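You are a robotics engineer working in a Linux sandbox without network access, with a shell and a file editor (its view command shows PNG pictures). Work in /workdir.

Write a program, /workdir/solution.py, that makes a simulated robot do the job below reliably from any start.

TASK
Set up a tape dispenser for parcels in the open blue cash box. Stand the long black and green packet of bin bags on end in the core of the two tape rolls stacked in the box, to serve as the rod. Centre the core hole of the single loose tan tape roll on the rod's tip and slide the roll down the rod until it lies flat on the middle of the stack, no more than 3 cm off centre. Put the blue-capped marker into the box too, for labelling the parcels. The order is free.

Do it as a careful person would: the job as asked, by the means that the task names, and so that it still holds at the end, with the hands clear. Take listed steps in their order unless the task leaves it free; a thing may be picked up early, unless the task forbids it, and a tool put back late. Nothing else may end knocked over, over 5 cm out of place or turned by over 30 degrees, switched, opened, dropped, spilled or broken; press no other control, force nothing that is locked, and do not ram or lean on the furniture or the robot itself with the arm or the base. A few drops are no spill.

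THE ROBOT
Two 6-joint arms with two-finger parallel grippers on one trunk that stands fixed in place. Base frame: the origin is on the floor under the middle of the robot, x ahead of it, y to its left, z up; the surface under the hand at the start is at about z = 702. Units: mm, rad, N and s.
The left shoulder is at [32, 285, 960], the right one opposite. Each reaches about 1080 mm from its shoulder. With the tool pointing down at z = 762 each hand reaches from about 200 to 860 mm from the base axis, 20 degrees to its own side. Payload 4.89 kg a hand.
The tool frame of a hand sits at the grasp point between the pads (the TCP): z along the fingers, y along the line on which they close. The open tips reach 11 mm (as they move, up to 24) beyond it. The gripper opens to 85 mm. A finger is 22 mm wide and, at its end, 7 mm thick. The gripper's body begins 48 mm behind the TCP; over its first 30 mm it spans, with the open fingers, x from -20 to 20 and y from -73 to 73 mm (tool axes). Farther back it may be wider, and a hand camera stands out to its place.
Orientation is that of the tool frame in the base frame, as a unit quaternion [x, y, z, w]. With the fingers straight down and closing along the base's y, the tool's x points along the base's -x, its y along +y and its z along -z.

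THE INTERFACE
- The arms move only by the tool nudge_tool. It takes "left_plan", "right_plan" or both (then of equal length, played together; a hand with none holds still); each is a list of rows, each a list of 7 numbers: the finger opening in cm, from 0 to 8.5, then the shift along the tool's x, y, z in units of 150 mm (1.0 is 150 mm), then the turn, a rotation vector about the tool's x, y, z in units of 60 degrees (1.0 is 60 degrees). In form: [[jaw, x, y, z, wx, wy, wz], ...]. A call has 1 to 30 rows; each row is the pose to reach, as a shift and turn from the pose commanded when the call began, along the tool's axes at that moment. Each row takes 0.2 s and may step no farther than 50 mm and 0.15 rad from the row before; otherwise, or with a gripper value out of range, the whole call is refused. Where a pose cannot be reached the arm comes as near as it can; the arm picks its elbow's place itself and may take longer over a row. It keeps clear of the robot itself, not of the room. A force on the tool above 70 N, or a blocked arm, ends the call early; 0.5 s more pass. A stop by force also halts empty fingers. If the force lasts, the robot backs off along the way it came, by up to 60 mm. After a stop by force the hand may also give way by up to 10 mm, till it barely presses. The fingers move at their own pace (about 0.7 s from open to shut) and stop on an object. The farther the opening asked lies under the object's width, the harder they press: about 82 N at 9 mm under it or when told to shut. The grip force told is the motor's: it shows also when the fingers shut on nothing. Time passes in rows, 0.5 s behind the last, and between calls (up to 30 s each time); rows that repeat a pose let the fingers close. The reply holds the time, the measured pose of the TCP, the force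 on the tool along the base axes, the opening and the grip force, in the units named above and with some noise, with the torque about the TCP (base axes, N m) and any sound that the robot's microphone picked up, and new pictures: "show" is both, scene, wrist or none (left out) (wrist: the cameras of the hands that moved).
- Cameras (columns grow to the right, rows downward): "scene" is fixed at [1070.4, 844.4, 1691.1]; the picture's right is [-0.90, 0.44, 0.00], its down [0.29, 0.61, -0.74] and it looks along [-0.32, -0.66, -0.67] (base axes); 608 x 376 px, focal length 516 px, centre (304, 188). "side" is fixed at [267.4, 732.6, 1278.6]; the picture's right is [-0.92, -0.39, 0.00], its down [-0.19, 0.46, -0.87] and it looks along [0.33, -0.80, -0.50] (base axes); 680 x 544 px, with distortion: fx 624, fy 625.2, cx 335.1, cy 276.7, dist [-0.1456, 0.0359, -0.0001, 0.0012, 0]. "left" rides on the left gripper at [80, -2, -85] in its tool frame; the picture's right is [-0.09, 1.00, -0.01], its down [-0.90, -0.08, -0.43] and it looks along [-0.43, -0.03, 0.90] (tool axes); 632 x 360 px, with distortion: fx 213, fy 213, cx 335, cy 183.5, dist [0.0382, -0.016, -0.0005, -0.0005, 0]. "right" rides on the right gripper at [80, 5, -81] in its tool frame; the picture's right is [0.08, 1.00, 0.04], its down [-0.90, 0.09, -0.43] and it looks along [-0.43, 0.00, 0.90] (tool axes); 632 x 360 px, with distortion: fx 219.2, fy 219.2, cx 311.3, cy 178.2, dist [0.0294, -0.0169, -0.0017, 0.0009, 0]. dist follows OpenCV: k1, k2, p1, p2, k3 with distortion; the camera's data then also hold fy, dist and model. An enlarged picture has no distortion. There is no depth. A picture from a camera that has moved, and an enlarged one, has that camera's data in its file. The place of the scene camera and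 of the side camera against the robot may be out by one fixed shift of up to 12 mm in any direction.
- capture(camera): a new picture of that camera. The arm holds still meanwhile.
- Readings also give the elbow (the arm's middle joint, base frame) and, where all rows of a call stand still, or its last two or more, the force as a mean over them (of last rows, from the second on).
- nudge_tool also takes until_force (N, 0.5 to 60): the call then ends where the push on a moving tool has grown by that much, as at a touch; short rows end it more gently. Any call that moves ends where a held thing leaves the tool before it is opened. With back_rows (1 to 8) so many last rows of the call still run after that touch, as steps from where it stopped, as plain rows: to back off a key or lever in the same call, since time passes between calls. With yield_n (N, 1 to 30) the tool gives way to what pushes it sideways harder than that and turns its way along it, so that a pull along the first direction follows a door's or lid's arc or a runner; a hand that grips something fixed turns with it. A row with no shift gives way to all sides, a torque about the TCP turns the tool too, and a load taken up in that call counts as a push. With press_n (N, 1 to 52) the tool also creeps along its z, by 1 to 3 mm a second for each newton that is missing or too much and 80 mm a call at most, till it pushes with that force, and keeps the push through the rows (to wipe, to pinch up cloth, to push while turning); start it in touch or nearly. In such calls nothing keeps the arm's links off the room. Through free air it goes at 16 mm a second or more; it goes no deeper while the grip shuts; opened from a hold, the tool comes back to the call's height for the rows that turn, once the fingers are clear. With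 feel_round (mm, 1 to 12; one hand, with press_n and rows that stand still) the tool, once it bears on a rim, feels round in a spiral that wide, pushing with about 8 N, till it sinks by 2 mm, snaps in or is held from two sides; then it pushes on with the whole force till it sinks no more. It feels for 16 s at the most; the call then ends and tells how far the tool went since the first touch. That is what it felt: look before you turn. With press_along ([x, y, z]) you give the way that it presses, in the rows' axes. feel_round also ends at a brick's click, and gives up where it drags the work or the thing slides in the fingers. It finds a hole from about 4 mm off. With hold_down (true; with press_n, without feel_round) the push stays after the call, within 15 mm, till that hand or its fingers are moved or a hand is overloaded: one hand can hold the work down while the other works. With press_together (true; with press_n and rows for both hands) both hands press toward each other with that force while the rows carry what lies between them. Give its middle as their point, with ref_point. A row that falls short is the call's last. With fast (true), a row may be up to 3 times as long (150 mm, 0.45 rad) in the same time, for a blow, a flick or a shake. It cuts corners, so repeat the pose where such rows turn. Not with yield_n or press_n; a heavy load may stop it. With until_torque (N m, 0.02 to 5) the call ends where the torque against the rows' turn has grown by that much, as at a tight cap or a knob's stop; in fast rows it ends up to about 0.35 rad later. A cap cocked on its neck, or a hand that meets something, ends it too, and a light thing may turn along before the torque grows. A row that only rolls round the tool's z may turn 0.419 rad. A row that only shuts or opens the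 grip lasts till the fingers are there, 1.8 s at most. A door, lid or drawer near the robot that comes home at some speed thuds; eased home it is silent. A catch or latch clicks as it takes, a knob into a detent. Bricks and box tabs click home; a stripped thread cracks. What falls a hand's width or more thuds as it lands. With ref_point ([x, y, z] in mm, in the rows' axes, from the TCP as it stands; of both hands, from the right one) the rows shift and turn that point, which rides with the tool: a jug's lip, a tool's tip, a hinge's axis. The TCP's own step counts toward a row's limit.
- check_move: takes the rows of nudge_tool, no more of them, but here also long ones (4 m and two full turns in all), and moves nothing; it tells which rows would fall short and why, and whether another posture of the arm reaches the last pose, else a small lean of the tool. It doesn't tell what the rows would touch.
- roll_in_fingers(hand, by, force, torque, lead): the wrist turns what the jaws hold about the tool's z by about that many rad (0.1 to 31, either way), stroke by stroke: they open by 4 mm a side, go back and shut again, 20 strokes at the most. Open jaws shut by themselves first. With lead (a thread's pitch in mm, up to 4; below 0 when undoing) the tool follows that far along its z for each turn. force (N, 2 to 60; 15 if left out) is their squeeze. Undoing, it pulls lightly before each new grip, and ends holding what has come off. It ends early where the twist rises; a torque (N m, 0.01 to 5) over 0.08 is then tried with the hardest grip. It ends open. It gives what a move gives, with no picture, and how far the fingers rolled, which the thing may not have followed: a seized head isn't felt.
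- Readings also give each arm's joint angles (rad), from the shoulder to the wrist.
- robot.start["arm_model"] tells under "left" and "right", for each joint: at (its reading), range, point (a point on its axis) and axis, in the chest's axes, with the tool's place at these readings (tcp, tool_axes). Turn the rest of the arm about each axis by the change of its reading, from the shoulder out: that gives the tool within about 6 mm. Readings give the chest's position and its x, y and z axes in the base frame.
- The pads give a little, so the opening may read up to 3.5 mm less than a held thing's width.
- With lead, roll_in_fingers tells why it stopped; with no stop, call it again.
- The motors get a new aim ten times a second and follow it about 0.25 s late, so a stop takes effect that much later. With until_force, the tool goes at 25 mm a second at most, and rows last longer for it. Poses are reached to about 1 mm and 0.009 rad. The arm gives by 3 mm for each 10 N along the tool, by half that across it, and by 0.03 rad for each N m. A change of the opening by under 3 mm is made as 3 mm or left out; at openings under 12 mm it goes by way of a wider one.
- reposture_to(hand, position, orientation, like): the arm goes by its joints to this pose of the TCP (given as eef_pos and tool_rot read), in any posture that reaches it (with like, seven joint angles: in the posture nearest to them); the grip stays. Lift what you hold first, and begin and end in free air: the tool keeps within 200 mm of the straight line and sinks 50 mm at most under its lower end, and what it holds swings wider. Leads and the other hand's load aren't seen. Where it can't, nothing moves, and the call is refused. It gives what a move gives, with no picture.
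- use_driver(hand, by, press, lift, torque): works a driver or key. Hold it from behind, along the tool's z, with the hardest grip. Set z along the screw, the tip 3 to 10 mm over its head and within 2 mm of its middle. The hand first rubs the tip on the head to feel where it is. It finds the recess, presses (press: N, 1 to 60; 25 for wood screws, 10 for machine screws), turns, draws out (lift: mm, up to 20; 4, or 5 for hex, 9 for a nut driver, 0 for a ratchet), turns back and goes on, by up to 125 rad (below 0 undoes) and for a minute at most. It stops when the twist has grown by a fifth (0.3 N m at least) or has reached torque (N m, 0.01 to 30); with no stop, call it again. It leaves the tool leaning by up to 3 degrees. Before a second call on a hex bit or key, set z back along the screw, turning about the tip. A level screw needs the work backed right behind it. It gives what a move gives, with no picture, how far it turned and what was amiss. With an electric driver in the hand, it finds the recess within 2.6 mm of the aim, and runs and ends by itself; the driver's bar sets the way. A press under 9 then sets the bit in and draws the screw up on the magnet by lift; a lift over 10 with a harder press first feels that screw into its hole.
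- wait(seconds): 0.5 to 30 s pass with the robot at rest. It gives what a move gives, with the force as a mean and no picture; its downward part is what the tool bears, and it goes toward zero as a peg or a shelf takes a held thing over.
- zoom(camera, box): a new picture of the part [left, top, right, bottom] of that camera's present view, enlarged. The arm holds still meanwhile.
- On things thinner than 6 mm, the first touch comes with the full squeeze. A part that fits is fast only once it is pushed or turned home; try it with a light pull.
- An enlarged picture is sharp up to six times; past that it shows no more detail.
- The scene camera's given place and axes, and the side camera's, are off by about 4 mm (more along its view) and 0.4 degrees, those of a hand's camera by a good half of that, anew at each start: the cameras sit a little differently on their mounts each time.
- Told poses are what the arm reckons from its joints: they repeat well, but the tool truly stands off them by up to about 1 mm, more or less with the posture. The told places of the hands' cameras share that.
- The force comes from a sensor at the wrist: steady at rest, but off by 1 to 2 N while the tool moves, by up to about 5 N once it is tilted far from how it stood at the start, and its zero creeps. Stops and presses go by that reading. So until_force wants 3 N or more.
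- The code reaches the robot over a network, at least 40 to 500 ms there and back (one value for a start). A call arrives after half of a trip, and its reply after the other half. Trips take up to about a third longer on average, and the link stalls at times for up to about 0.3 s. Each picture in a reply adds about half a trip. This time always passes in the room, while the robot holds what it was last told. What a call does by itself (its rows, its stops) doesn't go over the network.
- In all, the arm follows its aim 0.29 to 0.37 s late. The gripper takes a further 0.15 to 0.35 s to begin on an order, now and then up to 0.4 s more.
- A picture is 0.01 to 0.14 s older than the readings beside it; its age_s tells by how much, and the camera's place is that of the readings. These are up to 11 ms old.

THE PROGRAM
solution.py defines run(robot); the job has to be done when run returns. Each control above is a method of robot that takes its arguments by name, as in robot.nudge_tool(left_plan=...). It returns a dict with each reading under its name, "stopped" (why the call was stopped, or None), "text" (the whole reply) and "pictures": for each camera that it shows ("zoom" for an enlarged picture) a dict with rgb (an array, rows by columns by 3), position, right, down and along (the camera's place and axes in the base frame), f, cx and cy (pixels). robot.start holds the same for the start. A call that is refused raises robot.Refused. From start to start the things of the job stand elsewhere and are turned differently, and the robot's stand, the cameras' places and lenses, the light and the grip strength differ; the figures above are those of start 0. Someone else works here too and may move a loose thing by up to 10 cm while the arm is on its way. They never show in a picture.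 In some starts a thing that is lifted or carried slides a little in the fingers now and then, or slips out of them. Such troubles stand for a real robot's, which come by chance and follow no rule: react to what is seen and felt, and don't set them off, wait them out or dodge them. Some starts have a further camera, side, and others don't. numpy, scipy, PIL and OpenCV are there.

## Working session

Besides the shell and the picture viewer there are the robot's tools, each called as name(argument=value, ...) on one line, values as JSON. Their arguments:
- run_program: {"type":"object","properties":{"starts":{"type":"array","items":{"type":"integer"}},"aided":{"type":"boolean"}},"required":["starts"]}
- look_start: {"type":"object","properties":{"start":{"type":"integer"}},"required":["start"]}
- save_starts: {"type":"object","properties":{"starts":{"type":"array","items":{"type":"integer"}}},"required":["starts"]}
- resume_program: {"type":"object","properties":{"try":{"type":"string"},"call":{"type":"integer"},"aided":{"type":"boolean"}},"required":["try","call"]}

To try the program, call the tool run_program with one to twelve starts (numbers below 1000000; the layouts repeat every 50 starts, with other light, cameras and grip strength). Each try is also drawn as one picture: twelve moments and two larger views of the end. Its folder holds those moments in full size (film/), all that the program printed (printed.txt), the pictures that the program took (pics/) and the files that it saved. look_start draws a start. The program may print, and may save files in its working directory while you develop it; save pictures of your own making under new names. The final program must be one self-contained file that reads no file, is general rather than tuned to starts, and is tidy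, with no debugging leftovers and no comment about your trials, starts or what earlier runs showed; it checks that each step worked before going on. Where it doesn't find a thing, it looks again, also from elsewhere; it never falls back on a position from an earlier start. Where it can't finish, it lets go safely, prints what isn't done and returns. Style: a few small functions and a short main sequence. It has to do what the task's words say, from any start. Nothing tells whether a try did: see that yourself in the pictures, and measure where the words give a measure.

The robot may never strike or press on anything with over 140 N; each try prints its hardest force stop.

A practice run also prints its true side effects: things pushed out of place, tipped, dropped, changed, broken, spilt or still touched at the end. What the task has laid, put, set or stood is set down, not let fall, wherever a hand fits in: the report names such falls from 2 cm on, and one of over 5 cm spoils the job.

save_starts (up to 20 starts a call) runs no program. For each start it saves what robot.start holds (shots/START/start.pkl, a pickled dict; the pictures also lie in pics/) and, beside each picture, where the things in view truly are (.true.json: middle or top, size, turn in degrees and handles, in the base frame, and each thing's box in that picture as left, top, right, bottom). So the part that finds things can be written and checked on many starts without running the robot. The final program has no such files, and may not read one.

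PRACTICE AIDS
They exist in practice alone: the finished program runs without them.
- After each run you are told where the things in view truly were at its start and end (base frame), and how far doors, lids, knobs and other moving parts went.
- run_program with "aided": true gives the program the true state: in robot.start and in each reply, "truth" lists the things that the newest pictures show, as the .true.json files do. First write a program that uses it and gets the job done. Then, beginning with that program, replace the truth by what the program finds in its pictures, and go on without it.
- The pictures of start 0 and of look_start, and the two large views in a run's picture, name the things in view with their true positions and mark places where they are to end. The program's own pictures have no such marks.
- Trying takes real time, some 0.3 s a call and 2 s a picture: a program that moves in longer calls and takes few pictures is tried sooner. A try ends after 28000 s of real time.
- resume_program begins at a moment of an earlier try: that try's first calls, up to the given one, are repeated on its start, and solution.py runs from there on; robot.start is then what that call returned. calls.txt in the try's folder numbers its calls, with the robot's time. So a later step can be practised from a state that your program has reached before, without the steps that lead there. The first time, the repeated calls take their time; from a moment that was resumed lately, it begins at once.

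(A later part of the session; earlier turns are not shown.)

```bash
cd /workdir && cat p1_base.py p2_vision.py
```

```text
"""Sets up a tape dispenser in the cash box.

The left hand lays the marker in the box and then serves as a camera. The right hand stands the
packet of bin bags in the stacked rolls and slides the loose roll down over it.
Lengths are in mm, angles in degrees, forces in N.
"""
from collections import namedtuple

import cv2
import numpy as np
from scipy import ndimage
from scipy.spatial.distance import cdist
from scipy.spatial.transform import Rotation

AHEAD, LEFT, UP = np.eye(3)
TABLE_GUESS = 702      # the surface lies about here; sight and touch then fix it
CRUISE = 285           # height over the table at which a hand clears the open lid
HAND_CAMERA = np.array([80, 0, -84])
ROLL_HEIGHT = 58
TAPE_RADIUS = 39.5     # where the tan tape meets the dark core
WALL_RADIUS = 42.5     # from a roll's axis to the middle of its pinched wall
BOX_FLOOR, BOX_RIM = 3, 54
STACK_HEIGHT = BOX_FLOOR + 2 * ROLL_HEIGHT
PACKET_WIDTH, PACKET_LENGTH = 50, 183
GRIP_TO_FOOT = 143     # how far from its lower end the packet is held
CAP_WIDTH, MARKER_LENGTH = 13.5, 138

Pose = namedtuple("Pose", "position yaw pitch roll", defaults=(0, 0, 0))
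Thing = namedtuple("Thing", "name find level width jaw", defaults=(0, 0))


class Bar(namedtuple("Bar", "centre along length width", defaults=(AHEAD, 0, 0))):
    """Where an oblong thing lies."""

    @property
    def across(self):
        return np.cross(UP, self.along)


class Setback(Exception):
    """A step did not work out and has to be started afresh."""


class Missing(Exception):
    """A thing cannot be found or taken, so that trying again is of no use."""


def heading(yaw):
    return np.array([np.cos(np.radians(yaw)), np.sin(np.radians(yaw)), 0])


def bearing(vector):
    return np.degrees(np.arctan2(vector[1], vector[0]))


def slope(direction):
    return np.degrees(np.arcsin(direction[2]))


def at_height(point, z):
    return np.array([point[0], point[1], z])


def shifted(pose, offset):
    return pose._replace(position=pose.position + offset)


def apart(a, b):
    """Distance seen from above."""
    return np.linalg.norm((a - b)[..., :2], axis=-1)


def tool_axes(yaw, pitch=0, roll=0):
    """Fingers down, pitched towards the hand's camera, rolled sideways, then turned by yaw."""
    return Rotation.from_euler("ZXY", [yaw, roll, pitch], degrees=True).as_matrix() * [-1, 1, -1]


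# ---------------------------------------------------------------- seeing

def colours(picture, points):
    """Red, green and blue at a grid of points, in units of the scene's grey; 0 out of view."""
    rgb = picture["rgb"].astype(np.float32)
    few = rgb[::4, ::4].reshape(-1, 3)
    greys = few[(few.min(1) > 45) & (few.max(1) < 1.5 * few.min(1))]
    rgb /= np.median(greys, axis=0) if len(greys) else 128
    rays = points - picture["position"]
    depth = np.maximum(rays @ picture["along"], 1)
    x, y = rays @ picture["right"] / depth, rays @ picture["down"] / depth
    k1, k2, p1, p2, k3 = picture.get("dist", np.zeros(5))
    r2 = np.minimum(x * x + y * y, 3)
    gain = 1 + r2 * (k1 + r2 * (k2 + r2 * k3))
    x, y = (x * gain + 2 * p1 * x * y + p2 * (r2 + 2 * x * x),
            y * gain + 2 * p2 * x * y + p1 * (r2 + 2 * y * y))
    columns = picture["cx"] + picture["f"] * x - 0.5
    rows = picture["cy"] + picture.get("fy", picture["f"]) * y - 0.5
    return cv2.split(cv2.remap(rgb, np.float32(columns), np.float32(rows), cv2.INTER_LINEAR))


def grid(centre, half_a, half_b=None, a=AHEAD, b=LEFT, step=1):
    """Points of a rectangle in the plane of a and b, one row for each step along a."""
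    half_b = half_a if half_b is None else half_b
    i, j = np.mgrid[-half_a:half_a + 0.5:step, -half_b:half_b + 0.5:step]
    return centre + i[..., None] * a + j[..., None] * b


def is_green(r, g, b):
    return g > 1.25 * np.maximum(r, b) + 0.06


def is_blue(r, g, b):
    return (b > 1.5 * r + 0.1) & (b > 1.1 * g)


def is_tan(r, g, b):
    return (np.minimum(r, g) > 1.15 * b + 0.05) & (r < 1.7 * g)


def is_red(r, g, b):
    return (r > 1.5 * g + 0.1) & (g < 1.2 * b + 0.03)


def patches(mask, smallest):
    """The connected patches of a mask as lists of (row, column), largest first."""
    labels, _ = ndimage.label(mask)
    sizes = np.bincount(labels.ravel())[1:]
    return [np.argwhere(labels == k + 1) for k in np.argsort(-sizes)[:40] if sizes[k] >= smallest]


def enclose(cells, points):
    """The rectangle round some cells of a grid that follows their long, straight edges."""
    def sharpness(yaw):
        offsets = 4 * cells @ heading(yaw + 90)[:2]
        profile = np.pad(np.bincount(np.int32(offsets - offsets.min())), 20).astype(float)
        return np.sum(ndimage.gaussian_filter1d(profile, 6, order=1) ** 2)

    rough = bearing(np.linalg.eigh(np.cov(cells.T))[1][:, 1])
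    yaw = max(rough + np.arange(-6, 6, 0.2), key=sharpness)
    sides = np.array([heading(yaw), heading(yaw + 90)])[:, :2]
    along, across = sides @ cells.T
    slices = [across[along // 4 == k] for k in np.unique(along // 4)]
    low = np.array([along.min(), np.median([part.min() for part in slices])])
    high = np.array([along.max(), np.median([part.max() for part in slices])])
    sides = sides @ (np.array([points[1, 0], points[0, 1]]) - points[0, 0])
    return Bar(points[0, 0] + (low + high) / 2 @ sides, sides[0], *(high - low + 1))


def fit_ring(picture, centre):
    """Middle and radius of the circle where core and tape meet, and the share of it in view."""
    spokes = np.array([heading(angle) for angle in range(0, 360, 5)])
    radii = np.arange(-6, 6, 0.25) + TAPE_RADIUS
    r, g, b = colours(picture, centre + spokes[:, None] * radii[:, None])
    rise = ndimage.gaussian_filter1d(r + g, 3, axis=1, order=1, mode="nearest")
    edge, clear = radii[rise.argmax(1)], rise.max(1) > 0.015
    design, good = np.c_[spokes[:, :2], np.ones(len(spokes))], clear
    for tolerance in (4, 2, 1, 1):
        fit = np.linalg.lstsq(design[good], edge[good], rcond=None)[0]
        good = clear & (abs(design @ fit - edge) < tolerance)
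    return centre + at_height(fit, 0), fit[2], good.mean()


def find_ring(picture, near, reach):
    """The top face of a flat roll at the height of `near`; its width is that of the core."""
    points = grid(near, reach + 50)
    r, g, b = colours(picture, points)
    slope = np.array(np.gradient(cv2.GaussianBlur(np.log(r + g + 0.3), (0, 0), 1.5)))
    slope /= np.hypot(*slope) + 0.02
    offsets = np.mgrid[-48:49, -48:49]
    radius = np.hypot(*offsets)
    edge, face = abs(radius - TAPE_RADIUS) < 1.5, abs(radius - TAPE_RADIUS - 5) < 2
    score = sum(cv2.filter2D(s, -1, edge * o / TAPE_RADIUS) for s, o in zip(slope, offsets))
    score *= cv2.filter2D(np.float32(is_tan(r, g, b)), -1, face / face.sum()) > 0.4
    if score.max() < 0.4 * edge.sum():
        return None
    centre, radius, share = fit_ring(picture, points.reshape(-1, 3)[score.argmax()])
    if share < 0.5 or abs(radius - TAPE_RADIUS) > 4.5:
        return None
    return Bar(centre, width=2 * radius)


def find_box(picture, stack):
    """The rim of the box round the stack, pointing from its front wall to its lid."""
    points = grid(stack + UP * (BOX_RIM - STACK_HEIGHT) - AHEAD * 60, 90, 180)
    body = is_blue(*colours(picture, points)) | (apart(points, stack) < 70)
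    body = ndimage.binary_opening(ndimage.binary_fill_holes(body), iterations=10)
    inside = points[tuple(patches(body, 1)[0].T)]
    middle = inside.mean(0)

    def walls(yaw):
        """How far the front, left and right walls lie from the middle."""
        ways = np.array([heading(yaw + turn) for turn in (180, 90, -90)])
        return np.percentile((inside - middle) @ ways.T, 99.7, axis=0) + 1

    yaw = min(np.arange(-25, 25, 0.5), key=lambda yaw: walls(yaw).sum())
    front, left, right = walls(yaw)
    width, depth = left + right, 0.66 * (left + right)
    centre = middle + heading(yaw) * (depth / 2 - front) + heading(yaw + 90) * (left - right) / 2
    plausible = 210 < width < 275 and apart(centre, stack) < 35
    return Bar(centre, heading(yaw), depth, width) if plausible else None


def find_packet(picture, near, reach, plane=(AHEAD, LEFT)):
    """The packet in the given plane: its green stripe, widened towards its lettered side."""
    points = grid(near, reach + 100, None, *plane)
    green = patches(ndimage.binary_opening(is_green(*colours(picture, points))), 50)
    if not green or len(green[0]) < 150:
        return None
    parts = [part for part in green if cdist(part[::20], green[0][::20]).min() < 60]
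    stripe = enclose(np.vstack(parts), points)
    across = np.cross(np.cross(*plane), stripe.along)
    spare = max(PACKET_WIDTH - stripe.width, 0) / 2

    def lettering(side):
        middle = stripe.centre + side * across * PACKET_WIDTH / 2
        reds = colours(picture, grid(middle, 70, spare, stripe.along, across, 2))[0]
        return np.abs(np.diff(np.log(reds + 0.2), axis=0)).mean()

    return stripe._replace(centre=stripe.centre + max(1, -1, key=lettering) * spare * across)


def find_held(picture, grip):
    """The packet hanging from the fingers; where it shows no green stripe, by its dark outline."""
    held = find_packet(picture, grip - UP * 55, 40, (AHEAD, UP))
    if held and held.length > 140:
        return held
    points = grid(grip - UP * 90, 130, 85, AHEAD, UP)
    r, g, b = colours(picture, points)
    dark = (r < 0.45) & ~is_blue(r, g, b) & (np.linalg.norm(points - grip, axis=2) < GRIP_TO_FOOT)
    dark = ndimage.binary_closing(ndimage.binary_opening(dark), iterations=12)
    body = patches(dark & (points[..., 2] < grip[2] - 30), 2000)
    return enclose(body[0], points)._replace(width=0) if body else None


def find_propped(packet, picture, other):
    """The packet, pointing upwards, if a second picture shows that one end is off the ground."""
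    again, eye = find_packet(other, packet.centre, 150), picture["position"]
    if not again:
        return None
    normal = np.cross(again.along, again.centre - other["position"])

    def quarter_point(way):
        ray = packet.centre + way * packet.length / 4 - eye
        return eye + ray * ((again.centre - eye) @ normal) / (ray @ normal)

    way = max(packet.along, -packet.along, key=lambda way: quarter_point(way)[2])
    high, low = quarter_point(way), packet.centre - way * packet.length / 2 - UP * 15
    along = (high - low) / np.linalg.norm(high - low)
    return Bar(high - along * PACKET_LENGTH / 4, along, PACKET_LENGTH) if 17 < slope(along) < 60 else None


def find_marker(picture, near, reach):
    """The marker lying at the height of `near`, pointing from its cap to its tail."""
    points, found = grid(near, reach + 80), []
    blue = ndimage.binary_opening(is_blue(*colours(picture, points)), iterations=2)
    for cells in patches(blue, 250):
        cap = enclose(cells, points)
        if not (30 < cap.length < 75 and 8 < cap.width < 24):
            continue

        def barrel(yaw):
            """How well a white line with blue rings runs this way from the cap."""
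            strip = grid(cap.centre + heading(yaw) * 62, 30, 12, heading(yaw), heading(yaw + 90))
            r, _, b = colours(picture, strip)
            profile = (2 * b - r).mean(0)
            return profile[7:18].mean() - profile[[0, 1, -2, -1]].mean()

        yaw = max(bearing(cap.along) + np.r_[-10:11, 170:191], key=barrel)
        if barrel(yaw) > 0.1:
            centre = cap.centre + heading(yaw) * (MARKER_LENGTH - cap.length) / 2
            found.append(Bar(centre, heading(yaw), MARKER_LENGTH, cap.width))
    return min(found, key=lambda marker: apart(marker.centre, near), default=None)


def find_tip(picture, stack):
    """The top of the packet standing in the stack, seen from above."""
    points = grid(stack + UP * 50, 60)
    green = ndimage.binary_opening(is_green(*colours(picture, points)))
    if green.sum() < 400:
        return None
    centre, radius = cv2.minEnclosingCircle(np.float32(points[green][:, :2]))
    tip = at_height(centre, stack[2] + PACKET_LENGTH - 2 * ROLL_HEIGHT)
    return tip if radius < 40 and apart(tip, stack) < 22 else None


def find_stack(picture, near, reach):
    """A roll with the blue box round it."""
    ring = find_ring(picture, near, reach)
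    return ring if ring and is_blue(*colours(picture, grid(ring.centre - UP * 65, 90))).mean() > 0.2 else None


def find_stapler(picture, near):
    """Points on the top of the stapler, which has a glossy red arm over a slightly longer base."""
    points = grid(near + UP * 58, 250, step=5)
    red = ndimage.binary_opening(is_red(*colours(picture, points)))
    top = np.zeros(red.shape, np.uint8)
    for cells in patches(ndimage.binary_closing(red, iterations=5), 30):
        cv2.fillConvexPoly(top, cv2.convexHull(np.int32(cells[:, ::-1])), 1)
    return points[ndimage.binary_dilation(top)]


def white_in_box(picture, box):
    """Square millimetres of white barrel on the floor of the box, left of the stack."""
    middle = box.centre + box.across * 85 + UP * (10 - BOX_RIM)
    r, _, b = colours(picture, grid(middle, box.length / 2 - 8, 28, box.along, box.across))
    return np.sum((r > 0.3) & (r > 0.55 * b) & (r < 1.15 * b))


STACK = Thing("the stack", find_stack, STACK_HEIGHT)
MARKER = Thing("the marker", find_marker, 7, CAP_WIDTH, 30)
PACKET = Thing("the packet", find_packet, 26, PACKET_WIDTH, 72)
ROLL = Thing("the roll", find_ring, ROLL_HEIGHT, 14, 40)
```

```bash
cd /workdir && cat p3_arm.py p4_job.py
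```

```text
# ---------------------------------------------------------------- moving

class Arm:
    """One hand, steered by poses in the base frame."""

    def __init__(self, robot, name):
        self.robot, self.name, self.state = robot, name, robot.start
        self.side = 1 if name == "left" else -1
        self.jaw, self.yaw = 85, 0
        self.held_width = 0
        self.trail = []         # the poses passed with the held thing; empty for an empty hand

    def reading(self, key):
        return np.array(self.state[f"{self.name}_{key}"])

    def pose(self):
        axes = Rotation.from_quat(self.reading("tool_rot")).as_matrix() * [-1, 1, -1]
        yaw, roll, pitch = Rotation.from_matrix(axes).as_euler("ZXY", degrees=True)
        self.yaw += (yaw - self.yaw + 180) % 360 - 180
        return Pose(self.reading("eef_pos"), self.yaw, pitch, roll)

    def look(self):
        return self.robot.capture(camera=self.name)["pictures"][self.name]

    def rows(self, goal, step, turn_step=7):
        """A straight way to the goal that starts and ends softly."""
        now = self.pose()
        back = tool_axes(*now[1:]).T
        shift, turn = back @ (goal.position - now.position), np.subtract(goal[1:], now[1:])
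        steps = max(np.linalg.norm(shift) / step, np.linalg.norm(turn) / turn_step)
        rows = []
        for part in np.sin(np.linspace(0, np.pi / 2, int(1.6 * steps) + 2)[1:]) ** 2:
            turned = Rotation.from_matrix(back @ tool_axes(*(now[1:] + part * turn))).as_rotvec(degrees=True)
            if rows and turned @ rows[-1][4:] < -60:    # past half a turn
                turned *= 1 - 360 / np.linalg.norm(turned)
            rows.append([self.jaw / 10, *part * shift / 150, *turned / 60])
        return rows

    def reaches(self, goal):
        reply = self.robot.check_move(**{f"{self.name}_plan": self.rows(goal, 100, 30)})
        return "every row is in reach" in reply["text"]

    def play(self, rows, **options):
        """Runs some rows and tells whether a touch that was asked for ended them."""
        self.state = self.robot.nudge_tool(**{f"{self.name}_plan": rows}, **options)
        stopped = self.state["stopped"] or ""
        if self.trail:
            self.trail.append(self.pose())
            if "left the tool" in stopped or self.reading("opening") < self.held_width - 4:
                self.trail = []
                raise Setback("the load slipped out of the fingers")
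        if stopped and "as much as was asked" not in stopped:
            raise Setback(stopped)
        return bool(stopped)

    def move(self, goal, step=40, **options):
        """Goes straight to a pose and tells whether it touched something on the way."""
        for _ in range(0, len(self.rows(goal, step)), 30):
            if self.play(self.rows(goal, step)[:30], **options):
                return True
        if np.linalg.norm(self.pose().position - goal.position) > 12:
            raise Setback("the hand fell short")
        return False

    def rise(self, z):
        """Goes straight up to a height, or as far as the arm reaches."""
        missing = z - self.pose().position[2]
        if missing > 5:
            self.play(self.rows(shifted(self.pose(), UP * missing), 30))

    def creep(self, goal):
        """Goes slowly through a tight place, where nothing should be touched."""
        if self.move(goal, step=15, until_force=6):
            raise Setback("something is in the way")

    def touch_down(self, goal):
        """Sinks till the hand or its load meets the ground, which is about at the goal."""
        self.creep(shifted(goal, UP * 16))
        if not self.move(shifted(goal, UP * -18), step=2.2, until_force=4):
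            raise Setback("there is no ground where it should be")

    def set_jaw(self, opening):
        self.jaw, self.trail = opening, []
        self.play([[opening / 10, 0, 0, 0, 0, 0, 0]] * 2)

    def grip(self, width):
        before = self.jaw
        self.set_jaw(max(width - 15, 0))
        self.held_width = self.reading("opening")
        if abs(self.held_width - width) > 6:
            self.set_jaw(before)
            raise Setback("the fingers missed")
        self.trail = [self.pose()]

    def set_down(self, lowest):
        """Lowers the load till it rests, and lets go."""
        now = self.pose()
        self.move(now._replace(position=at_height(now.position, lowest)), step=4, until_force=4)
        self.set_jaw(self.held_width + 15)

    def put_back(self):
        """Takes the held thing back the way it came."""
        origin, *way = self.trail
        for pose in reversed(way):
            self.move(pose)
        self.set_down(origin.position[2] - 5)


def clearance(pose, jaw, tops):
    """Least distance between the hand and upright columns, given by their top points."""
    levels = [(11, jaw / 2 + 8, 22), (11, jaw / 2 + 14, 12), (11, jaw / 2 + 14, -10),
              (13, jaw / 2 + 32, -22), (14, 70, -70), (38, 38, -100), (45, 45, -170), (55, 55, -240)]
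    outline = [(i * x, j * y, z) for x, y, z in levels for i in (-1, 1) for j in (-1, 0, 1)]
    outline += [(x, y, -85) for x in (-55, 63, 97) for y in (-20, 20)]
    hand = pose.position + outline @ tool_axes(*pose[1:]).T
    return np.maximum(cdist(hand[:, :2], tops[:, :2]) - 3, hand[:, 2:] - tops[:, 2]).min()


def gap(points, others):
    return cdist(points[:, :2], others[:, :2]).min()


def footprint(bar):
    return grid(bar.centre, bar.length / 2, bar.width / 2, bar.along, bar.across, 5).reshape(-1, 3)


def marker_grasp(centre, along):
    """The fingertips take the marker near its rear end, with the hand leaning back."""
    angles = bearing(along), -15
    return Pose(centre - along * 39 - tool_axes(*angles)[:, 2] * 20, *angles)


def packet_grasps(packet):
    """Near one end, so that the other can go down to the floor of the box."""
    yaws = sorted(bearing(packet.along) + np.arange(-360, 361, 180), key=abs)[:3]
    return [Pose(packet.centre + heading(yaw) * (GRIP_TO_FOOT - packet.length / 2) + UP * 6, yaw, 28) for yaw in yaws]


def plain_grasps(bar, distance, rolls):
    """From above, anywhere along a lying thing, with the tool that far from its axis."""
    turns = [(bearing(way * bar.along), 0, roll) for roll in rolls for way in (1, -1)]
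    return [Pose(bar.centre + bar.along * offset - tool_axes(*turn)[:, 2] * distance, *turn)
            for offset in (0, 18, -18, 36, -36, 54, -54) for turn in turns]


def roll_grasp(top, pitch, yaw=-90):
    """One finger in the core and one outside pinch the wall."""
    return Pose(top - heading(yaw + 90) * WALL_RADIUS - UP * 2, yaw, pitch)


# ---------------------------------------------------------------- finding and picking up

class Bench:
    """Both hands, and what they have seen of the table."""

    def __init__(self, robot):
        self.left, self.right = Arm(robot, "left"), Arm(robot, "right")
        self.table = TABLE_GUESS
        self.stack = self.box = self.tip = None
        self.seen = {}          # where each thing was seen last
        self.clutter = np.empty((0, 3))
        self.failed = []        # grasps that have not worked

    def look_down(self, arm, spot):
        """A picture from as nearly straight above a spot as the empty hand reaches."""
        arm.rise(self.table + CRUISE)
        arm.jaw = 85
        for back, *angles in (0, 0, 20), (0, 0, 10), (0, 90 * arm.side, 20), (80, 0, 0), (280, 0, -20):
            camera = at_height(spot, self.table + 405) - AHEAD * back
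            pose = Pose(camera - tool_axes(*angles) @ HAND_CAMERA, *angles)
            if arm.reaches(pose):
                break
        arm.move(pose)
        return arm.look()

    def search(self, arm, thing):
        """Looks where the thing was last, then over the table, till it is seen from right above."""
        spots = [np.array([x, arm.side * y, 0]) for x in (660, 500, 820) for y in (280, 520, 40)]
        for spot in ([self.seen[thing].centre] if thing in self.seen else []) + spots:
            for _ in range(3):
                picture = self.look_down(arm, spot)
                found = thing.find(picture, at_height(spot, self.table + thing.level), 300)
                if not found:
                    break
                if apart(found.centre, spot) < 30:
                    self.seen[thing] = found
                    return found, picture
                spot = found.centre
        raise Missing(f"{thing.name} is nowhere to be seen")

    def survey_box(self):
        ring, picture = self.search(self.left, STACK)
        self.stack, self.tip = ring.centre, find_tip(picture, ring.centre)
        self.box = find_box(picture, ring.centre) or self.box
        if not self.box:
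            raise Setback("the walls of the box are not to be made out")

    def watch(self):
        """The left hand stands aside, with its camera on the stack."""
        self.left.move(Pose(self.stack + [0, 235, 215], -90, -40))

    def stand_by(self, yaw=0, pitch=0, height=CRUISE):
        """The right hand stands beside the box, with room to turn."""
        self.right.rise(self.table + height)
        self.right.move(Pose(at_height(self.stack - [40, 320, 0], self.table + height), yaw, pitch))

    def lid(self):
        """The top of the open lid and of the space behind it."""
        box = self.box
        return footprint(Bar(box.centre + box.along * 160 + UP * 175, box.along, 155, box.width))

    def obstacles(self, thing):
        """The tops of all that may stand near a thing."""
        key = Bar(self.box.centre - self.box.along * 95, self.box.along, 40, 30)
        tops = [self.clutter, self.lid(), footprint(self.box), footprint(key)]
        if PACKET in self.seen and thing is not PACKET:
            tops.append(footprint(self.seen[PACKET]._replace(width=PACKET_WIDTH)) + UP * PACKET.level)
        for other in {STACK, ROLL}.intersection(self.seen) - {thing}:
            tops.append([self.seen[other].centre + heading(yaw) * 48 for yaw in range(0, 360, 6)])
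        return np.vstack(tops)

    def choose(self, arm, thing, grasps, jaw, least_room=-np.inf):
        """The first grasp in reach that leaves ample room round the hand, or else the roomiest."""
        tops = self.obstacles(thing)
        rooms = [min(clearance(grasp, jaw, tops), 10) for grasp in grasps]
        for room, grasp in sorted(zip(rooms, grasps), key=lambda pair: -pair[0]):
            failed = any(apart(grasp.position, old.position) < 6 and np.allclose(grasp[1:], old[1:], atol=8)
                         for old in self.failed)
            with_margin = shifted(grasp, UP * 160)._replace(yaw=1.05 * grasp.yaw)
            if room >= least_room and not failed and arm.reaches(with_margin):
                return grasp
        return None

    def check_place(self, arm, thing):
        """Raises if the thing is seen to have moved, and tells whether it is seen at all."""
        before = self.seen[thing]
        found = thing.find(arm.look(), before.centre, 110)
        leeway = 24 + slope(before.along)
        if found and apart(found.centre, before.centre) > leeway + abs(found.length - before.length) / 2:
            self.seen[thing] = found
            raise Setback(f"{thing.name} has been moved")
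        return bool(found)

    def approach(self, arm, thing, grasp, jaw):
        """Goes down towards a grasp in stages and looks again at each."""
        if not grasp:
            raise Missing(f"{thing.name} lies where the hand cannot take it")
        self.failed.append(grasp)
        arm.move(shifted(grasp, UP * 150))
        if not self.check_place(arm, thing):
            raise Setback(f"{thing.name} is out of sight")
        arm.move(shifted(grasp, UP * 75))
        self.check_place(arm, thing)
        arm.set_jaw(jaw)

    def take(self, arm, thing, grasp):
        """Grips a thing and lifts it just enough to feel that nothing else comes along."""
        self.approach(arm, thing, grasp, thing.jaw)
        if thing is MARKER:
            arm.touch_down(grasp)
            arm.move(shifted(arm.pose(), UP * 1.5))
            self.table = arm.pose().position[2] - 26    # the fingertips are now just over it
        else:
            arm.creep(grasp)
        self.check_place(arm, thing)
        arm.grip(thing.width)
        arm.creep(shifted(arm.pose(), UP * 6))
        self.failed.clear()

    def roll_aside(self, arm):
        """Presses on the packet and rolls it off what leaves no room for a finger beside it."""
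        bar, tops = self.seen[PACKET], self.obstacles(PACKET)
        shift = max(bar.across * 55, bar.across * -55, key=lambda shift: gap(footprint(bar) + shift, tops))
        press = self.choose(arm, PACKET, plain_grasps(bar, 46, [0, 15, -15]), 16)
        self.approach(arm, PACKET, press, 16)
        arm.touch_down(press)
        arm.play(arm.rows(shifted(arm.pose(), shift), 5), press_n=6)

    def way_out(self, arm, thing, wanted):
        """A short shift that takes the held thing to where the wanted grasp has room."""
        bar, tops = self.seen[thing]._replace(width=thing.width), self.obstacles(thing)

        def merit(shift):
            rooms = [clearance(shifted(pose, shift), thing.jaw, tops) for pose in (arm.pose(), wanted)]
            return min(25, *rooms, gap(footprint(bar) + shift, tops)) - np.linalg.norm(shift) / 50

        to_stack = at_height(self.stack, self.table + thing.level) - bar.centre
        shifts = [to_stack + self.box.along * x + self.box.across * arm.side * y
                  for x in range(-60, 50, 20) for y in range(170, 260 if thing is MARKER else 400, 15)]
        return at_height(max(shifts, key=merit), 0)

    def move_clear(self, arm, thing, wanted):
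        """Takes a hemmed-in thing wherever the fingers fit, and lays it flat in the open."""
        bar, slant = self.seen[thing], slope(self.seen[thing].along)
        grasps = plain_grasps(bar, 17, [0]) if thing is MARKER else plain_grasps(bar, 10, [0, 15, -15])
        if thing is PACKET and not slant and not self.choose(arm, thing, grasps, thing.jaw, 2):
            return self.roll_aside(arm)
        self.take(arm, thing, self.choose(arm, thing, grasps, thing.jaw))
        if slant:
            arm.rise(arm.pose().position[2] + 80)
        start, shift = arm.pose(), self.way_out(arm, thing, wanted)
        arm.creep(shifted(start, self.box.across * (shift @ self.box.across)))
        arm.creep(shifted(start, shift)._replace(pitch=slant * np.sign(bar.along @ heading(start.yaw))))
        arm.set_down(self.table + 15)
        self.seen[thing] = bar._replace(centre=bar.centre + shift)

    def pick(self, arm, thing, grasps):
        """Lifts a thing by one of the grasps and tells by which."""
        bar = self.seen[thing]._replace(width=thing.width)
        grasp = self.choose(arm, thing, grasps, thing.jaw, 2)
        if not grasp or slope(bar.along) or gap(footprint(bar), self.lid()) < 10:
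            self.move_clear(arm, thing, min(grasps, key=lambda grasp: abs(grasp.yaw)))
            raise Setback(f"{thing.name} had to be brought into the open first")
        self.take(arm, thing, grasp)
        return grasp

    def free_hands(self):
        """Puts back what is still in a hand and lifts both hands clear."""
        for arm in self.left, self.right:
            if arm.trail:
                arm.put_back()
            arm.rise(self.table + CRUISE)


# ---------------------------------------------------------------- the job

def marker_is_in(bench):
    bench.survey_box()
    picture = bench.look_down(bench.left, bench.stack + bench.box.across * 90)
    return white_in_box(picture, bench.box) > 150


def stow_marker(bench):
    """Lays the marker on the floor of the box, left of the stack."""
    arm, box = bench.left, bench.box
    marker, picture = bench.search(arm, MARKER)
    bench.clutter = find_stapler(picture, marker.centre)
    bench.pick(arm, MARKER, [marker_grasp(marker.centre, way * marker.along) for way in (1, -1)])
    spot = box.centre + box.across * (65 + (bench.stack - box.centre) @ box.across)
    goal = marker_grasp(at_height(spot, bench.table + BOX_FLOOR + MARKER.level), box.along)
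    arm.rise(bench.table + 115)
    arm.move(shifted(goal, UP * 90 + box.across * 170))
    arm.move(shifted(goal, UP * 80 + box.across * 10))
    arm.creep(shifted(goal, UP * 50))
    arm.touch_down(goal)
    arm.set_jaw(20)
    arm.move(shifted(goal, UP * 60), step=20)
    arm.move(shifted(goal, UP * 170 + box.across * 20))


def rod_stands(bench):
    if bench.stack is not None:
        bench.stand_by()
    bench.survey_box()
    bench.watch()
    return bench.tip is not None


def locate_packet(bench):
    """Finds the packet, which may be propped up on something or partly hidden under the lid."""
    packet, picture = bench.search(bench.right, PACKET)
    props = bench.obstacles(PACKET)
    if gap(footprint(packet._replace(width=0)), props[props[:, 2] < bench.table + 150]) < 10:
        aside = packet.centre - packet.across * np.sign(packet.across @ (AHEAD + LEFT)) * 150
        packet = find_propped(packet, picture, bench.look_down(bench.right, aside)) or packet
    hidden = PACKET_LENGTH - packet.length
    if hidden > 15:
        inwards = packet.along * np.sign(packet.along @ (bench.lid().mean(0) - packet.centre))
        packet = packet._replace(centre=packet.centre + inwards * hidden / 2, length=PACKET_LENGTH)
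    bench.seen[PACKET] = packet
    return packet


def fetch_packet(bench):
    """Takes the packet and brings it upright over the stack."""
    arm = bench.right
    if ROLL not in bench.seen:
        bench.search(arm, ROLL)
    grasp = bench.pick(arm, PACKET, packet_grasps(locate_packet(bench)))
    bench.stand_by(grasp.yaw, grasp.pitch, 120)
    bench.stand_by(0, grasp.pitch, 120)
    arm.move(Pose(bench.stack + [-10, -230, 140], 0, -35))
    arm.move(Pose(bench.stack + [-6, 0, 180], 0, grasp.pitch - 90))


def gauge_packet(bench):
    """The held packet's foot in the tool's frame, the pitch that sets it upright, and the
    way that its green side then faces."""
    hand, picture = bench.right.pose(), bench.left.look()
    ring, held = find_ring(picture, bench.stack, 25), find_held(picture, hand.position)
    if not ring or not held or apart(ring.centre, bench.stack) > 18:
        raise Setback("the packet is not to be seen over the stack")
    down = held.along * -np.sign(held.along[2])
    foot = held.centre + down * (held.length / 2 + 6) + AHEAD * (bench.stack - ring.centre) - hand.position
    if not 128 < np.linalg.norm(foot) < 180 or down[2] > -0.5:
        raise Setback("the packet sits badly in the fingers")
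    seams_show = held.length > 169 or held.width < 15
    green = AHEAD * (39 - bench.seen[PACKET].width) + LEFT * (held.width - 39) * seams_show
    upright = hand.pitch + np.degrees(np.arcsin(down[0]))
    return foot @ tool_axes(*hand[1:]), upright, heading(bearing(green))


def stand_rod(bench):
    """The packet stands on a thin seam that lies towards its green side. It is leant that way
    against the core before it is let go, where it presses least on the loose rolls."""
    arm = bench.right
    fetch_packet(bench)
    foot, upright, side = gauge_packet(bench)
    if abs(upright - arm.pose().pitch) > 8:     # it has swung round in the fingers
        arm.move(arm.pose()._replace(pitch=upright))
        foot, upright, side = gauge_packet(bench)

    def foot_at(depth, lean=0):
        angles = 0, upright + lean * side[0], -lean * side[1]
        return Pose(bench.stack - UP * depth - tool_axes(*angles) @ foot, *angles)

    arm.move(foot_at(-15))
    arm.creep(foot_at(97))
    arm.touch_down(foot_at(2 * ROLL_HEIGHT, lean=6))
    for extra in 3.5, 8, 24:
        arm.set_jaw(arm.held_width + extra)
    arm.move(shifted(arm.pose(), tool_axes(0, upright)[:, 2] * -70), step=20)
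    del bench.seen[PACKET]


def roll_is_on(bench):
    bench.stand_by()
    top = find_ring(bench.look_down(bench.left, bench.stack), bench.stack + UP * ROLL_HEIGHT, 40)
    return bool(top) and apart(top.centre, bench.stack) < 25


def thread_roll(bench):
    """Centres the roll on the rod's tip and slides it down onto the stack."""
    arm = bench.right
    if not rod_stands(bench):
        raise Missing("the rod no longer stands in the stack")
    over = bench.tip + UP * (ROLL_HEIGHT + 25)
    pitch = next((p for p in (0, 10) if arm.reaches(roll_grasp(over, p))), 20)
    roll, _ = bench.search(arm, ROLL)
    yaws = sorted(range(-150, 180, 30), key=lambda yaw: abs(yaw + 89))
    grasp = bench.choose(arm, ROLL, [roll_grasp(roll.centre, p, yaw) for p in (pitch, 25) for yaw in yaws], ROLL.jaw)
    bench.take(arm, ROLL, grasp)
    pitch = grasp.pitch
    beside = bench.stack - [10, 225, 0]
    arm.rise(beside[2])
    arm.move(roll_grasp(beside, pitch))
    arm.rise(over[2])
    arm.move(roll_grasp(over, pitch))
    seat = bench.stack + UP * ROLL_HEIGHT
    lean = at_height(bench.tip - seat, 0)
    for height, finger_room in (52, 2), (32, 2), (30, 8), (16, 8):
        arm.creep(roll_grasp(seat + 1.3 * lean - AHEAD * finger_room + UP * height, pitch))
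    arm.touch_down(roll_grasp(seat + 0.7 * lean - AHEAD * 5, pitch))
    arm.set_jaw(21)
    arm.move(shifted(arm.pose(), UP * 80), step=20)


def carry_out(bench, is_done, step, tries=20):
    """Repeats a step till its result is seen, and tells whether it is."""
    for tries_left in range(tries, -1, -1):
        try:
            bench.free_hands()
            if is_done(bench):
                return True
            if tries_left:
                step(bench)
        except (Setback, bench.left.robot.Refused) as trouble:
            print("Setback:", trouble)
        except Missing as trouble:
            print("Giving up:", trouble)
            break
    return False


def run(robot):
    bench = Bench(robot)
    if not carry_out(bench, marker_is_in, stow_marker):
        print("Not done: the marker is not in the box.")
    if not carry_out(bench, rod_stands, stand_rod):
        print("Not done: the packet does not stand in the stack, and the roll is not on it.")
    elif not carry_out(bench, roll_is_on, thread_roll):
        print("Not done: the roll does not lie on the stack.")
```

```bash
cd /workdir && cat lg.sh build.sh debug.py inj.py; cat runs/029_start81/printed.txt | tail; wc -l runs/029_start81/log.txt runs/029_start82/log.txt; cat runs/029_start82/printed.txt | tail; ls runs/029_start81
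```

```text
#!/bin/bash
# lg.sh run from to : log between two clock times
awk -v a=${2:-0} -v b=${3:-9999} '/^[0-9]/{t=$1} t>=a&&t<=b' /workdir/runs/$1/log.txt | sed 's/marker_is_in\///;s/stow_marker\///;s/stand_rod\///;s/thread_roll\///;s/survey_box\///;s/ z-\?0.00//g;s/ a0 l0//g;s/find_//g;s/ r-\?0 / /;s/, /,/g' | grep -v -e 'rise' -e '  check' | cut -c1-${W:-200}
#!/bin/bash
cd /workdir; cat p1_base.py p2_vision.py p3_arm.py p4_job.py > core.py
if [ "$1" = clean ]; then cp core.py solution.py; else cat core.py debug.py > solution.py; fi
python3 -c "import solution" && wc -l core.py


# ---- practice only
import pickle as _pk, sys as _sys, traceback as _tb
_run = run
_LOG = []; _SHOTS = []
def _where():
    f = _sys._getframe(2); n = []
    while f:
        if f.f_code.co_name not in ('play', 'move', 'run', 'carry_out', 'look', '<genexpr>') and 'solution' in f.f_code.co_filename: n.append(f.f_code.co_name)
        f = f.f_back
    return '/'.join(n[::-1])
class _Proxy:
    def __init__(s, r): s.r = r; s.start = r.start; s.Refused = r.Refused; s.last = r.start
    def nudge_tool(s, **k):
        o = s.last = s.r.nudge_tool(**k); n = 'left' if 'left_plan' in k else 'right'
        a = Rotation.from_matrix(Rotation.from_quat(o[n + '_tool_rot']).as_matrix() * [-1, 1, -1]).as_euler("ZXY", degrees=True)
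        st = o['stopped'] or ''
        st = 'TOUCH' if 'as much as' in st else st[:90]
        _LOG.append(f"{o['clock']} {n[0]} {_where()} {[round(v) for v in o[n+'_eef_pos']]} y{a[0]:.0f} p{a[2]:.0f} r{a[1]:.0f} o{o[n+'_opening']} g{o[n+'_grasp_force']:.0f} F{[round(v) for v in o[n+'_contact_force']]} {st}")
        return o
    def check_move(s, **k):
        o = s.r.check_move(**k)
        if 'every row' not in o['text']: _LOG.append('  check ' + _where() + ' ' + o['text'][:160].replace('\n', ' '))
        return o
    def capture(s, camera):
        o = s.r.capture(camera=camera)
        _SHOTS.append(dict(tag=_where(), hand=camera, truth=o.get('truth'), pic=o['pictures'][camera], p=np.array(s.last.get(camera + '_eef_pos', [0, 0, 0])), clock=s.last['clock']))
        t = [(x['name'][:9], [round(v) for v in x['centre']], round(x.get('yaw', 0)), x.get('tilt')) for x in o.get('truth') or [] if x['name'][:6] in ('roll o', 'spare ', 'marker') and x['name'] != "marker's cap"]
        new = [x for x in t if x not in _Proxy.known]; _Proxy.known += new
        _LOG.append(f"  shot {len(_SHOTS)-1} {new or ''}")
        return o
    known = []
    def __getattr__(s, n): return getattr(s.r, n)
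def _fmt(v):
    if isinstance(v, Bar): return f"{np.round(v.centre,1).tolist()} a{bearing(v.along):.0f} z{v.along[2]:.2f} l{v.length:.0f} w{v.width:.1f}"
    return str(np.round(v, 1).tolist()) if isinstance(v, (np.ndarray, np.number, float)) else str(v)
def _spy(f):
    def g(*a, **k):
        v = f(*a, **k); _LOG[-1] += f" | {f.__name__} {_fmt(v)}"
        if _SHOTS: _SHOTS[-1].setdefault('calls', []).append((f.__name__, [tuple(x) if isinstance(x, Bar) else x for x in a[1:]]))
        return v
    return g
for _n in ('find_ring', 'find_box', 'find_packet', 'find_marker', 'find_tip', 'white_in_box'):
    if _n in globals(): globals()[_n] = _spy(globals()[_n])
MARKER = MARKER._replace(find=find_marker); PACKET = PACKET._replace(find=find_packet); ROLL = ROLL._replace(find=find_ring)
_print = print
def print(*a): _print(*a); _LOG.append('>> ' + ' '.join(map(str, a)))
def run(robot):
    try: _run(_Proxy(robot))
    except Exception: _LOG.append(_tb.format_exc()); raise
    finally: open('log.txt', 'w').write('\n'.join(_LOG) + '\n'); _pk.dump(_SHOTS, open('shots.pkl', 'wb'))
_i = Bench.__init__
def _j(s, r): _i(s, r); s.table = 705.6; s.box = Bar(np.array([642.8, 167.4, 759.6]), heading(4), 164, 248.7)
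Bench.__init__ = _j
carry_out.__defaults__ = (7,)
Setback: the load slipped out of the fingers
Giving up: the roll is nowhere to be seen
Not done: the roll does not lie on the stack.
  135 runs/029_start81/log.txt
  142 runs/029_start82/log.txt
  277 total
Setback: the load slipped out of the fingers
Setback: the load slipped out of the fingers
Giving up: the stack is nowhere to be seen
Not done: the packet does not stand in the stack, and the roll is not on it.
calls.txt
film
film.png
log.txt
pics
printed.txt
shots.pkl
solution.py
```

```bash
cd /workdir && W=190 ./lg.sh 029_start81 | tail -42; echo; W=190 ./lg.sh 029_start82 | tail -85 | head -62
```

```text
161.0 r search/look_down [553,-191,1007] y-0 p20 o85.3 g0 F[-1,-1,0] 
  shot 23  | ring [507.3,-191.4,766.4] w77.8
166.7 r take/approach [464,-192,915] y-90 p0 o85.3 g0 F[0,0,0] 
  shot 24  | ring [507.5,-197.1,766.4] w78.9
168.6 r take/approach [465,-192,838] y-90 p0 o85.3 g0 F[0,0,1] 
  shot 25  | ring [507.7,-197.3,766.4] w79.3
171.1 r take/approach/set_jaw [465,-192,839] y-90 p0 o40.5 g0 F[0,0,1] 
175.0 r take/creep [465,-192,765] y-90 p0 o40.5 g0 F[0,0,1] 
  shot 26  | ring [507.4,-197.4,766.4] w79.4
177.1 r take/grip/set_jaw [465,-192,765] y-90 p0 o14.3 g22 F[0,0,1] 
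178.2 r take/creep [465,-192,769] y-90 p0 o14.3 g22 F[0,0,-2] 
182.3 r thread_roll [586,-12,825] y-90 p-0 o14.0 g22 F[0,-1,-2] 
>> Setback: the load slipped out of the fingers
190.8 r roll_is_on/stand_by [597,-108,993] y-0 p0 o0.0 g16 F[0,0,0] 
196.8 l roll_is_on/look_down [684,212,1007] y0 p20 o85.3 g0 F[0,-1,0] 
  shot 27 [('spare rol',[718,-70,758],-123,90)] | ring None
198.1 r rod_stands/stand_by [598,-108,994] y-0 p0 o0.0 g16 F[0,0,0] 
199.2 l rod_stands/search/look_down [685,212,1007] y-0 p20 o85.3 g0 F[0,-1,0] 
  shot 28  | ring [637.5,212.0,827.4] w79.4 | tip [650.6,212.4,894.4] | box [624.1,209.5,762.4] a0 l159 w241.0
205.5 l rod_stands/watch [636,447,1042] y-90 p-40 o85.3 g0 F[1,-1,0] 
207.6 r search/look_down [554,-191,1006] y0 p20 o85.3 g0 F[0,-1,0] 
  shot 29  | ring None
210.6 r search/look_down [707,-280,1008] y0 p20 o85.3 g0 F[-1,-1,0] 
  shot 30  | ring None
213.9 r search/look_down [706,-520,1007] y0 p20 o85.3 g0 F[0,-1,0] 
  shot 31  | ring None
219.2 r search/look_down [706,-40,1008] y0 p20 o85.3 g0 F[0,-1,0] 
  shot 32  | ring None
223.0 r search/look_down [547,-280,1007] y-0 p20 o85.3 g0 F[0,-1,0] 
  shot 33  | ring None
226.3 r search/look_down [546,-520,1007] y-0 p20 o85.3 g0 F[-1,-1,0] 
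  shot 34  | ring None
231.7 r search/look_down [547,-39,1007] y0 p20 o85.3 g0 F[0,-1,0] 
  shot 35  | ring None
237.5 r search/look_down [820,-327,1007] y-90 p20 o85.3 g0 F[0,-1,0] 
  shot 36  | ring None
241.2 r search/look_down [819,-566,1007] y-90 p20 o85.3 g0 F[0,0,1] 
  shot 37  | ring None
246.8 r search/look_down [819,-86,1007] y-90 p20 o85.3 g0 F[0,-1,0] 
  shot 38  | ring None
>> Giving up: the roll is nowhere to be seen
>> Not done: the roll does not lie on the stack.

91.3 r fetch_packet/pick/take/approach [742,-79,886] y21 p28 o85.1 g0 F[-1,1,-1] 
  shot 15  | packet [693.6,-96.4,729.0] a-159 l182 w14.2
93.6 r fetch_packet/pick/take/approach [743,-79,810] y21 p28 o85.1 g0 F[-1,1,-1] 
  shot 16  | packet [693.2,-95.7,729.0] a-159 l182 w13.6
95.9 r fetch_packet/pick/take/approach/set_jaw [742,-79,810] y21 p28 o72.3 g0 F[-2,1,-1] 
100.0 r fetch_packet/pick/take/creep [742,-78,736] y21 p28 o72.3 g0 F[-1,1,0] 
  shot 17  | packet [693.3,-95.3,729.0] a-159 l180 w12.7
102.5 r fetch_packet/pick/take/grip/set_jaw [742,-79,736] y21 p28 o48.3 g43 F[-2,1,1] 
103.7 r fetch_packet/pick/take/creep [742,-79,740] y21 p28 o48.3 g43 F[-1,1,-4] 
107.7 r fetch_packet/stand_by [625,-118,822] y21 p28 o48.3 g42 F[-1,2,-4] 
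109.7 r fetch_packet/stand_by [627,-118,824] y0 p28 o48.3 g42 F[-1,2,-3] 
113.3 r fetch_packet [654,-29,960] y-0 p-34 o35.2 g0 F[1,-2,0] stopped in row 15 (right hand): the held thing left the tool; the commanded pose is now th
>> Setback: the load slipped out of the fingers
117.2 r rod_stands/stand_by [625,-118,989] y-0 p0 o35.2 g0 F[0,0,0] 
123.6 l rod_stands/search/look_down [712,203,1002] y-0 p20 o85.1 g0 F[0,0,0] 
  shot 18 [('roll of b',[669,24,726],6,115)] | ring [665.5,202.3,822.0] w76.0 | tip None | box [655.3,198.8,757.0] a0 l158 w239.0
130.2 l rod_stands/watch [665,437,1036] y-90 p-40 o85.1 g0 F[-1,0,1] 
132.5 r fetch_packet/locate_packet/search/look_down [740,-98,1001] y0 p20 o85.1 g0 F[0,1,0] 
  shot 19  | packet [670.2,18.8,729.0] a-173 l186 w49.6
135.5 r fetch_packet/locate_packet/search/look_down [717,19,1001] y-0 p20 o85.1 g0 F[0,1,0] 
  shot 20  | packet [669.8,21.9,729.0] a-173 l180 w41.5
139.3 r fetch_packet/pick/move_clear/take/approach [617,13,889] y7 p-0 r15 o85.1 g0 F[1,0,1] 
  shot 21  | packet [672.2,22.6,729.0] a-174 l189 w41.6
141.6 r fetch_packet/pick/move_clear/take/approach [616,13,813] y7 p0 r15 o85.1 g0 F[1,0,1] 
  shot 22  | packet [676.4,26.3,729.0] a-174 l203 w39.5
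143.8 r fetch_packet/pick/move_clear/take/approach/set_jaw [616,12,813] y7 p0 r15 o72.3 g0 F[1,0,1] 
148.0 r fetch_packet/pick/move_clear/take/creep [616,13,739] y7 p0 r15 o72.3 g0 F[1,0,1] 
  shot 23  | packet [665.7,27.1,729.0] a-173 l190 w39.7
150.5 r fetch_packet/pick/move_clear/take/grip/set_jaw [616,13,739] y7 p0 r15 o50.9 g43 F[1,1,2] 
151.7 r fetch_packet/pick/move_clear/take/creep [617,12,743] y7 p0 r15 o50.9 g43 F[1,0,-2] 
156.1 r fetch_packet/pick/move_clear/creep [617,-49,747] y7 p-0 r15 o46.7 g43 F[0,-1,4] TOUCH
>> Setback: the load slipped out of the fingers
161.5 r rod_stands/stand_by [626,-118,988] y0 p-0 o46.7 g43 F[0,0,-3] 
167.9 l rod_stands/search/look_down [712,202,1002] y0 p20 o85.1 g0 F[0,1,0] 
  shot 24 [('roll of b',[680,-118,967],0,142)] | ring [665.5,202.1,822.0] w75.9 | tip None | box [654.9,200.0,757.0] a-0 l157 w237.3
174.5 l rod_stands/watch [667,438,1036] y-90 p-40 o85.1 g0 F[-1,1,1] 
177.3 r fetch_packet/locate_packet/search/look_down [717,22,1001] y-0 p20 o85.1 g0 F[-1,0,0] 
  shot 25 [('roll of b',[669,-128,726],-5,115)] | packet [671.5,-129.6,729.0] a172 l159 w30.6
180.7 r fetch_packet/locate_packet/search/look_down [718,-130,1002] y-0 p20 o85.1 g0 F[-1,1,0] 
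  shot 26  | packet [667.1,-129.5,729.0] a175 l174 w41.7
183.7 r fetch_packet/pick/take/approach [724,-134,885] y-4 p28 o85.1 g0 F[0,1,0] 
  shot 27 [('roll of b',[669,-128,726],-5,116)] | packet [665.1,-128.2,729.0] a175 l179 w40.8
185.8 r fetch_packet/pick/take/approach [723,-134,810] y-4 p28 o84.8 g0 F[0,1,1] 
  shot 28  | packet [664.1,-127.5,729.0] a175 l185 w40.3
187.9 r fetch_packet/pick/take/approach/set_jaw [723,-134,810] y-4 p28 o72.0 g0 F[-1,2,1] 
192.1 r fetch_packet/pick/take/creep [723,-134,735] y-5 p28 o72.0 g0 F[0,1,1] 
  shot 29  | packet [661.0,-127.0,729.0] a175 l199 w40.4
194.7 r fetch_packet/pick/take/grip/set_jaw [723,-134,736] y-5 p28 o51.2 g43 F[-2,1,2] 
195.9 r fetch_packet/pick/take/creep [723,-134,740] y-5 p28 o50.9 g43 F[-1,1,-3] 
199.7 r fetch_packet/stand_by [625,-118,823] y-4 p28 o50.9 g43 F[0,1,-3] 
200.8 r fetch_packet/stand_by [626,-118,823] y-0 p28 o50.9 g43 F[-1,1,-3] 
204.8 r fetch_packet [656,-27,962] y-0 p-35 o50.9 g42 F[1,-2,-2] 
207.8 r fetch_packet [658,202,1001] y0 p-62 o50.9 g42 F[2,-3,-2] 
  shot 30 [('roll of b',[670,203,947],177,89)] | ring [663.9,199.1,822.0] w75.3 | packet [663.6,201.9,1013.8] a180 z0.99 l42 w9.5
209.5 r stand_rod [654,202,987] y0 p-59 o50.9 g42 F[3,-3,-3] 
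215.2 r creep [655,202,874] y0 p-59 o50.9 g42 F[2,-3,-2] 
216.9 r touch_down/creep [654,186,870] y-0 p-59 r6 o50.9 g42 F[2,-3,-1] 
220.6 r touch_down [653,186,856] y-0 p-60 r6 o50.9 g42 F[2,-3,-2] TOUCH
222.6 r set_jaw [654,186,856] y-0 p-60 r6 o54.7 g0 F[3,-4,2] 
224.2 r set_jaw [654,186,856] y-0 p-60 r6 o58.9 g0 F[2,-3,1] 
226.0 r set_jaw [654,186,856] y-0 p-60 r6 o76.0 g0 F[3,-4,2] 
228.1 r stand_rod [593,186,892] y-0 p-60 r6 o76.0 g0 F[3,-3,1] 
```

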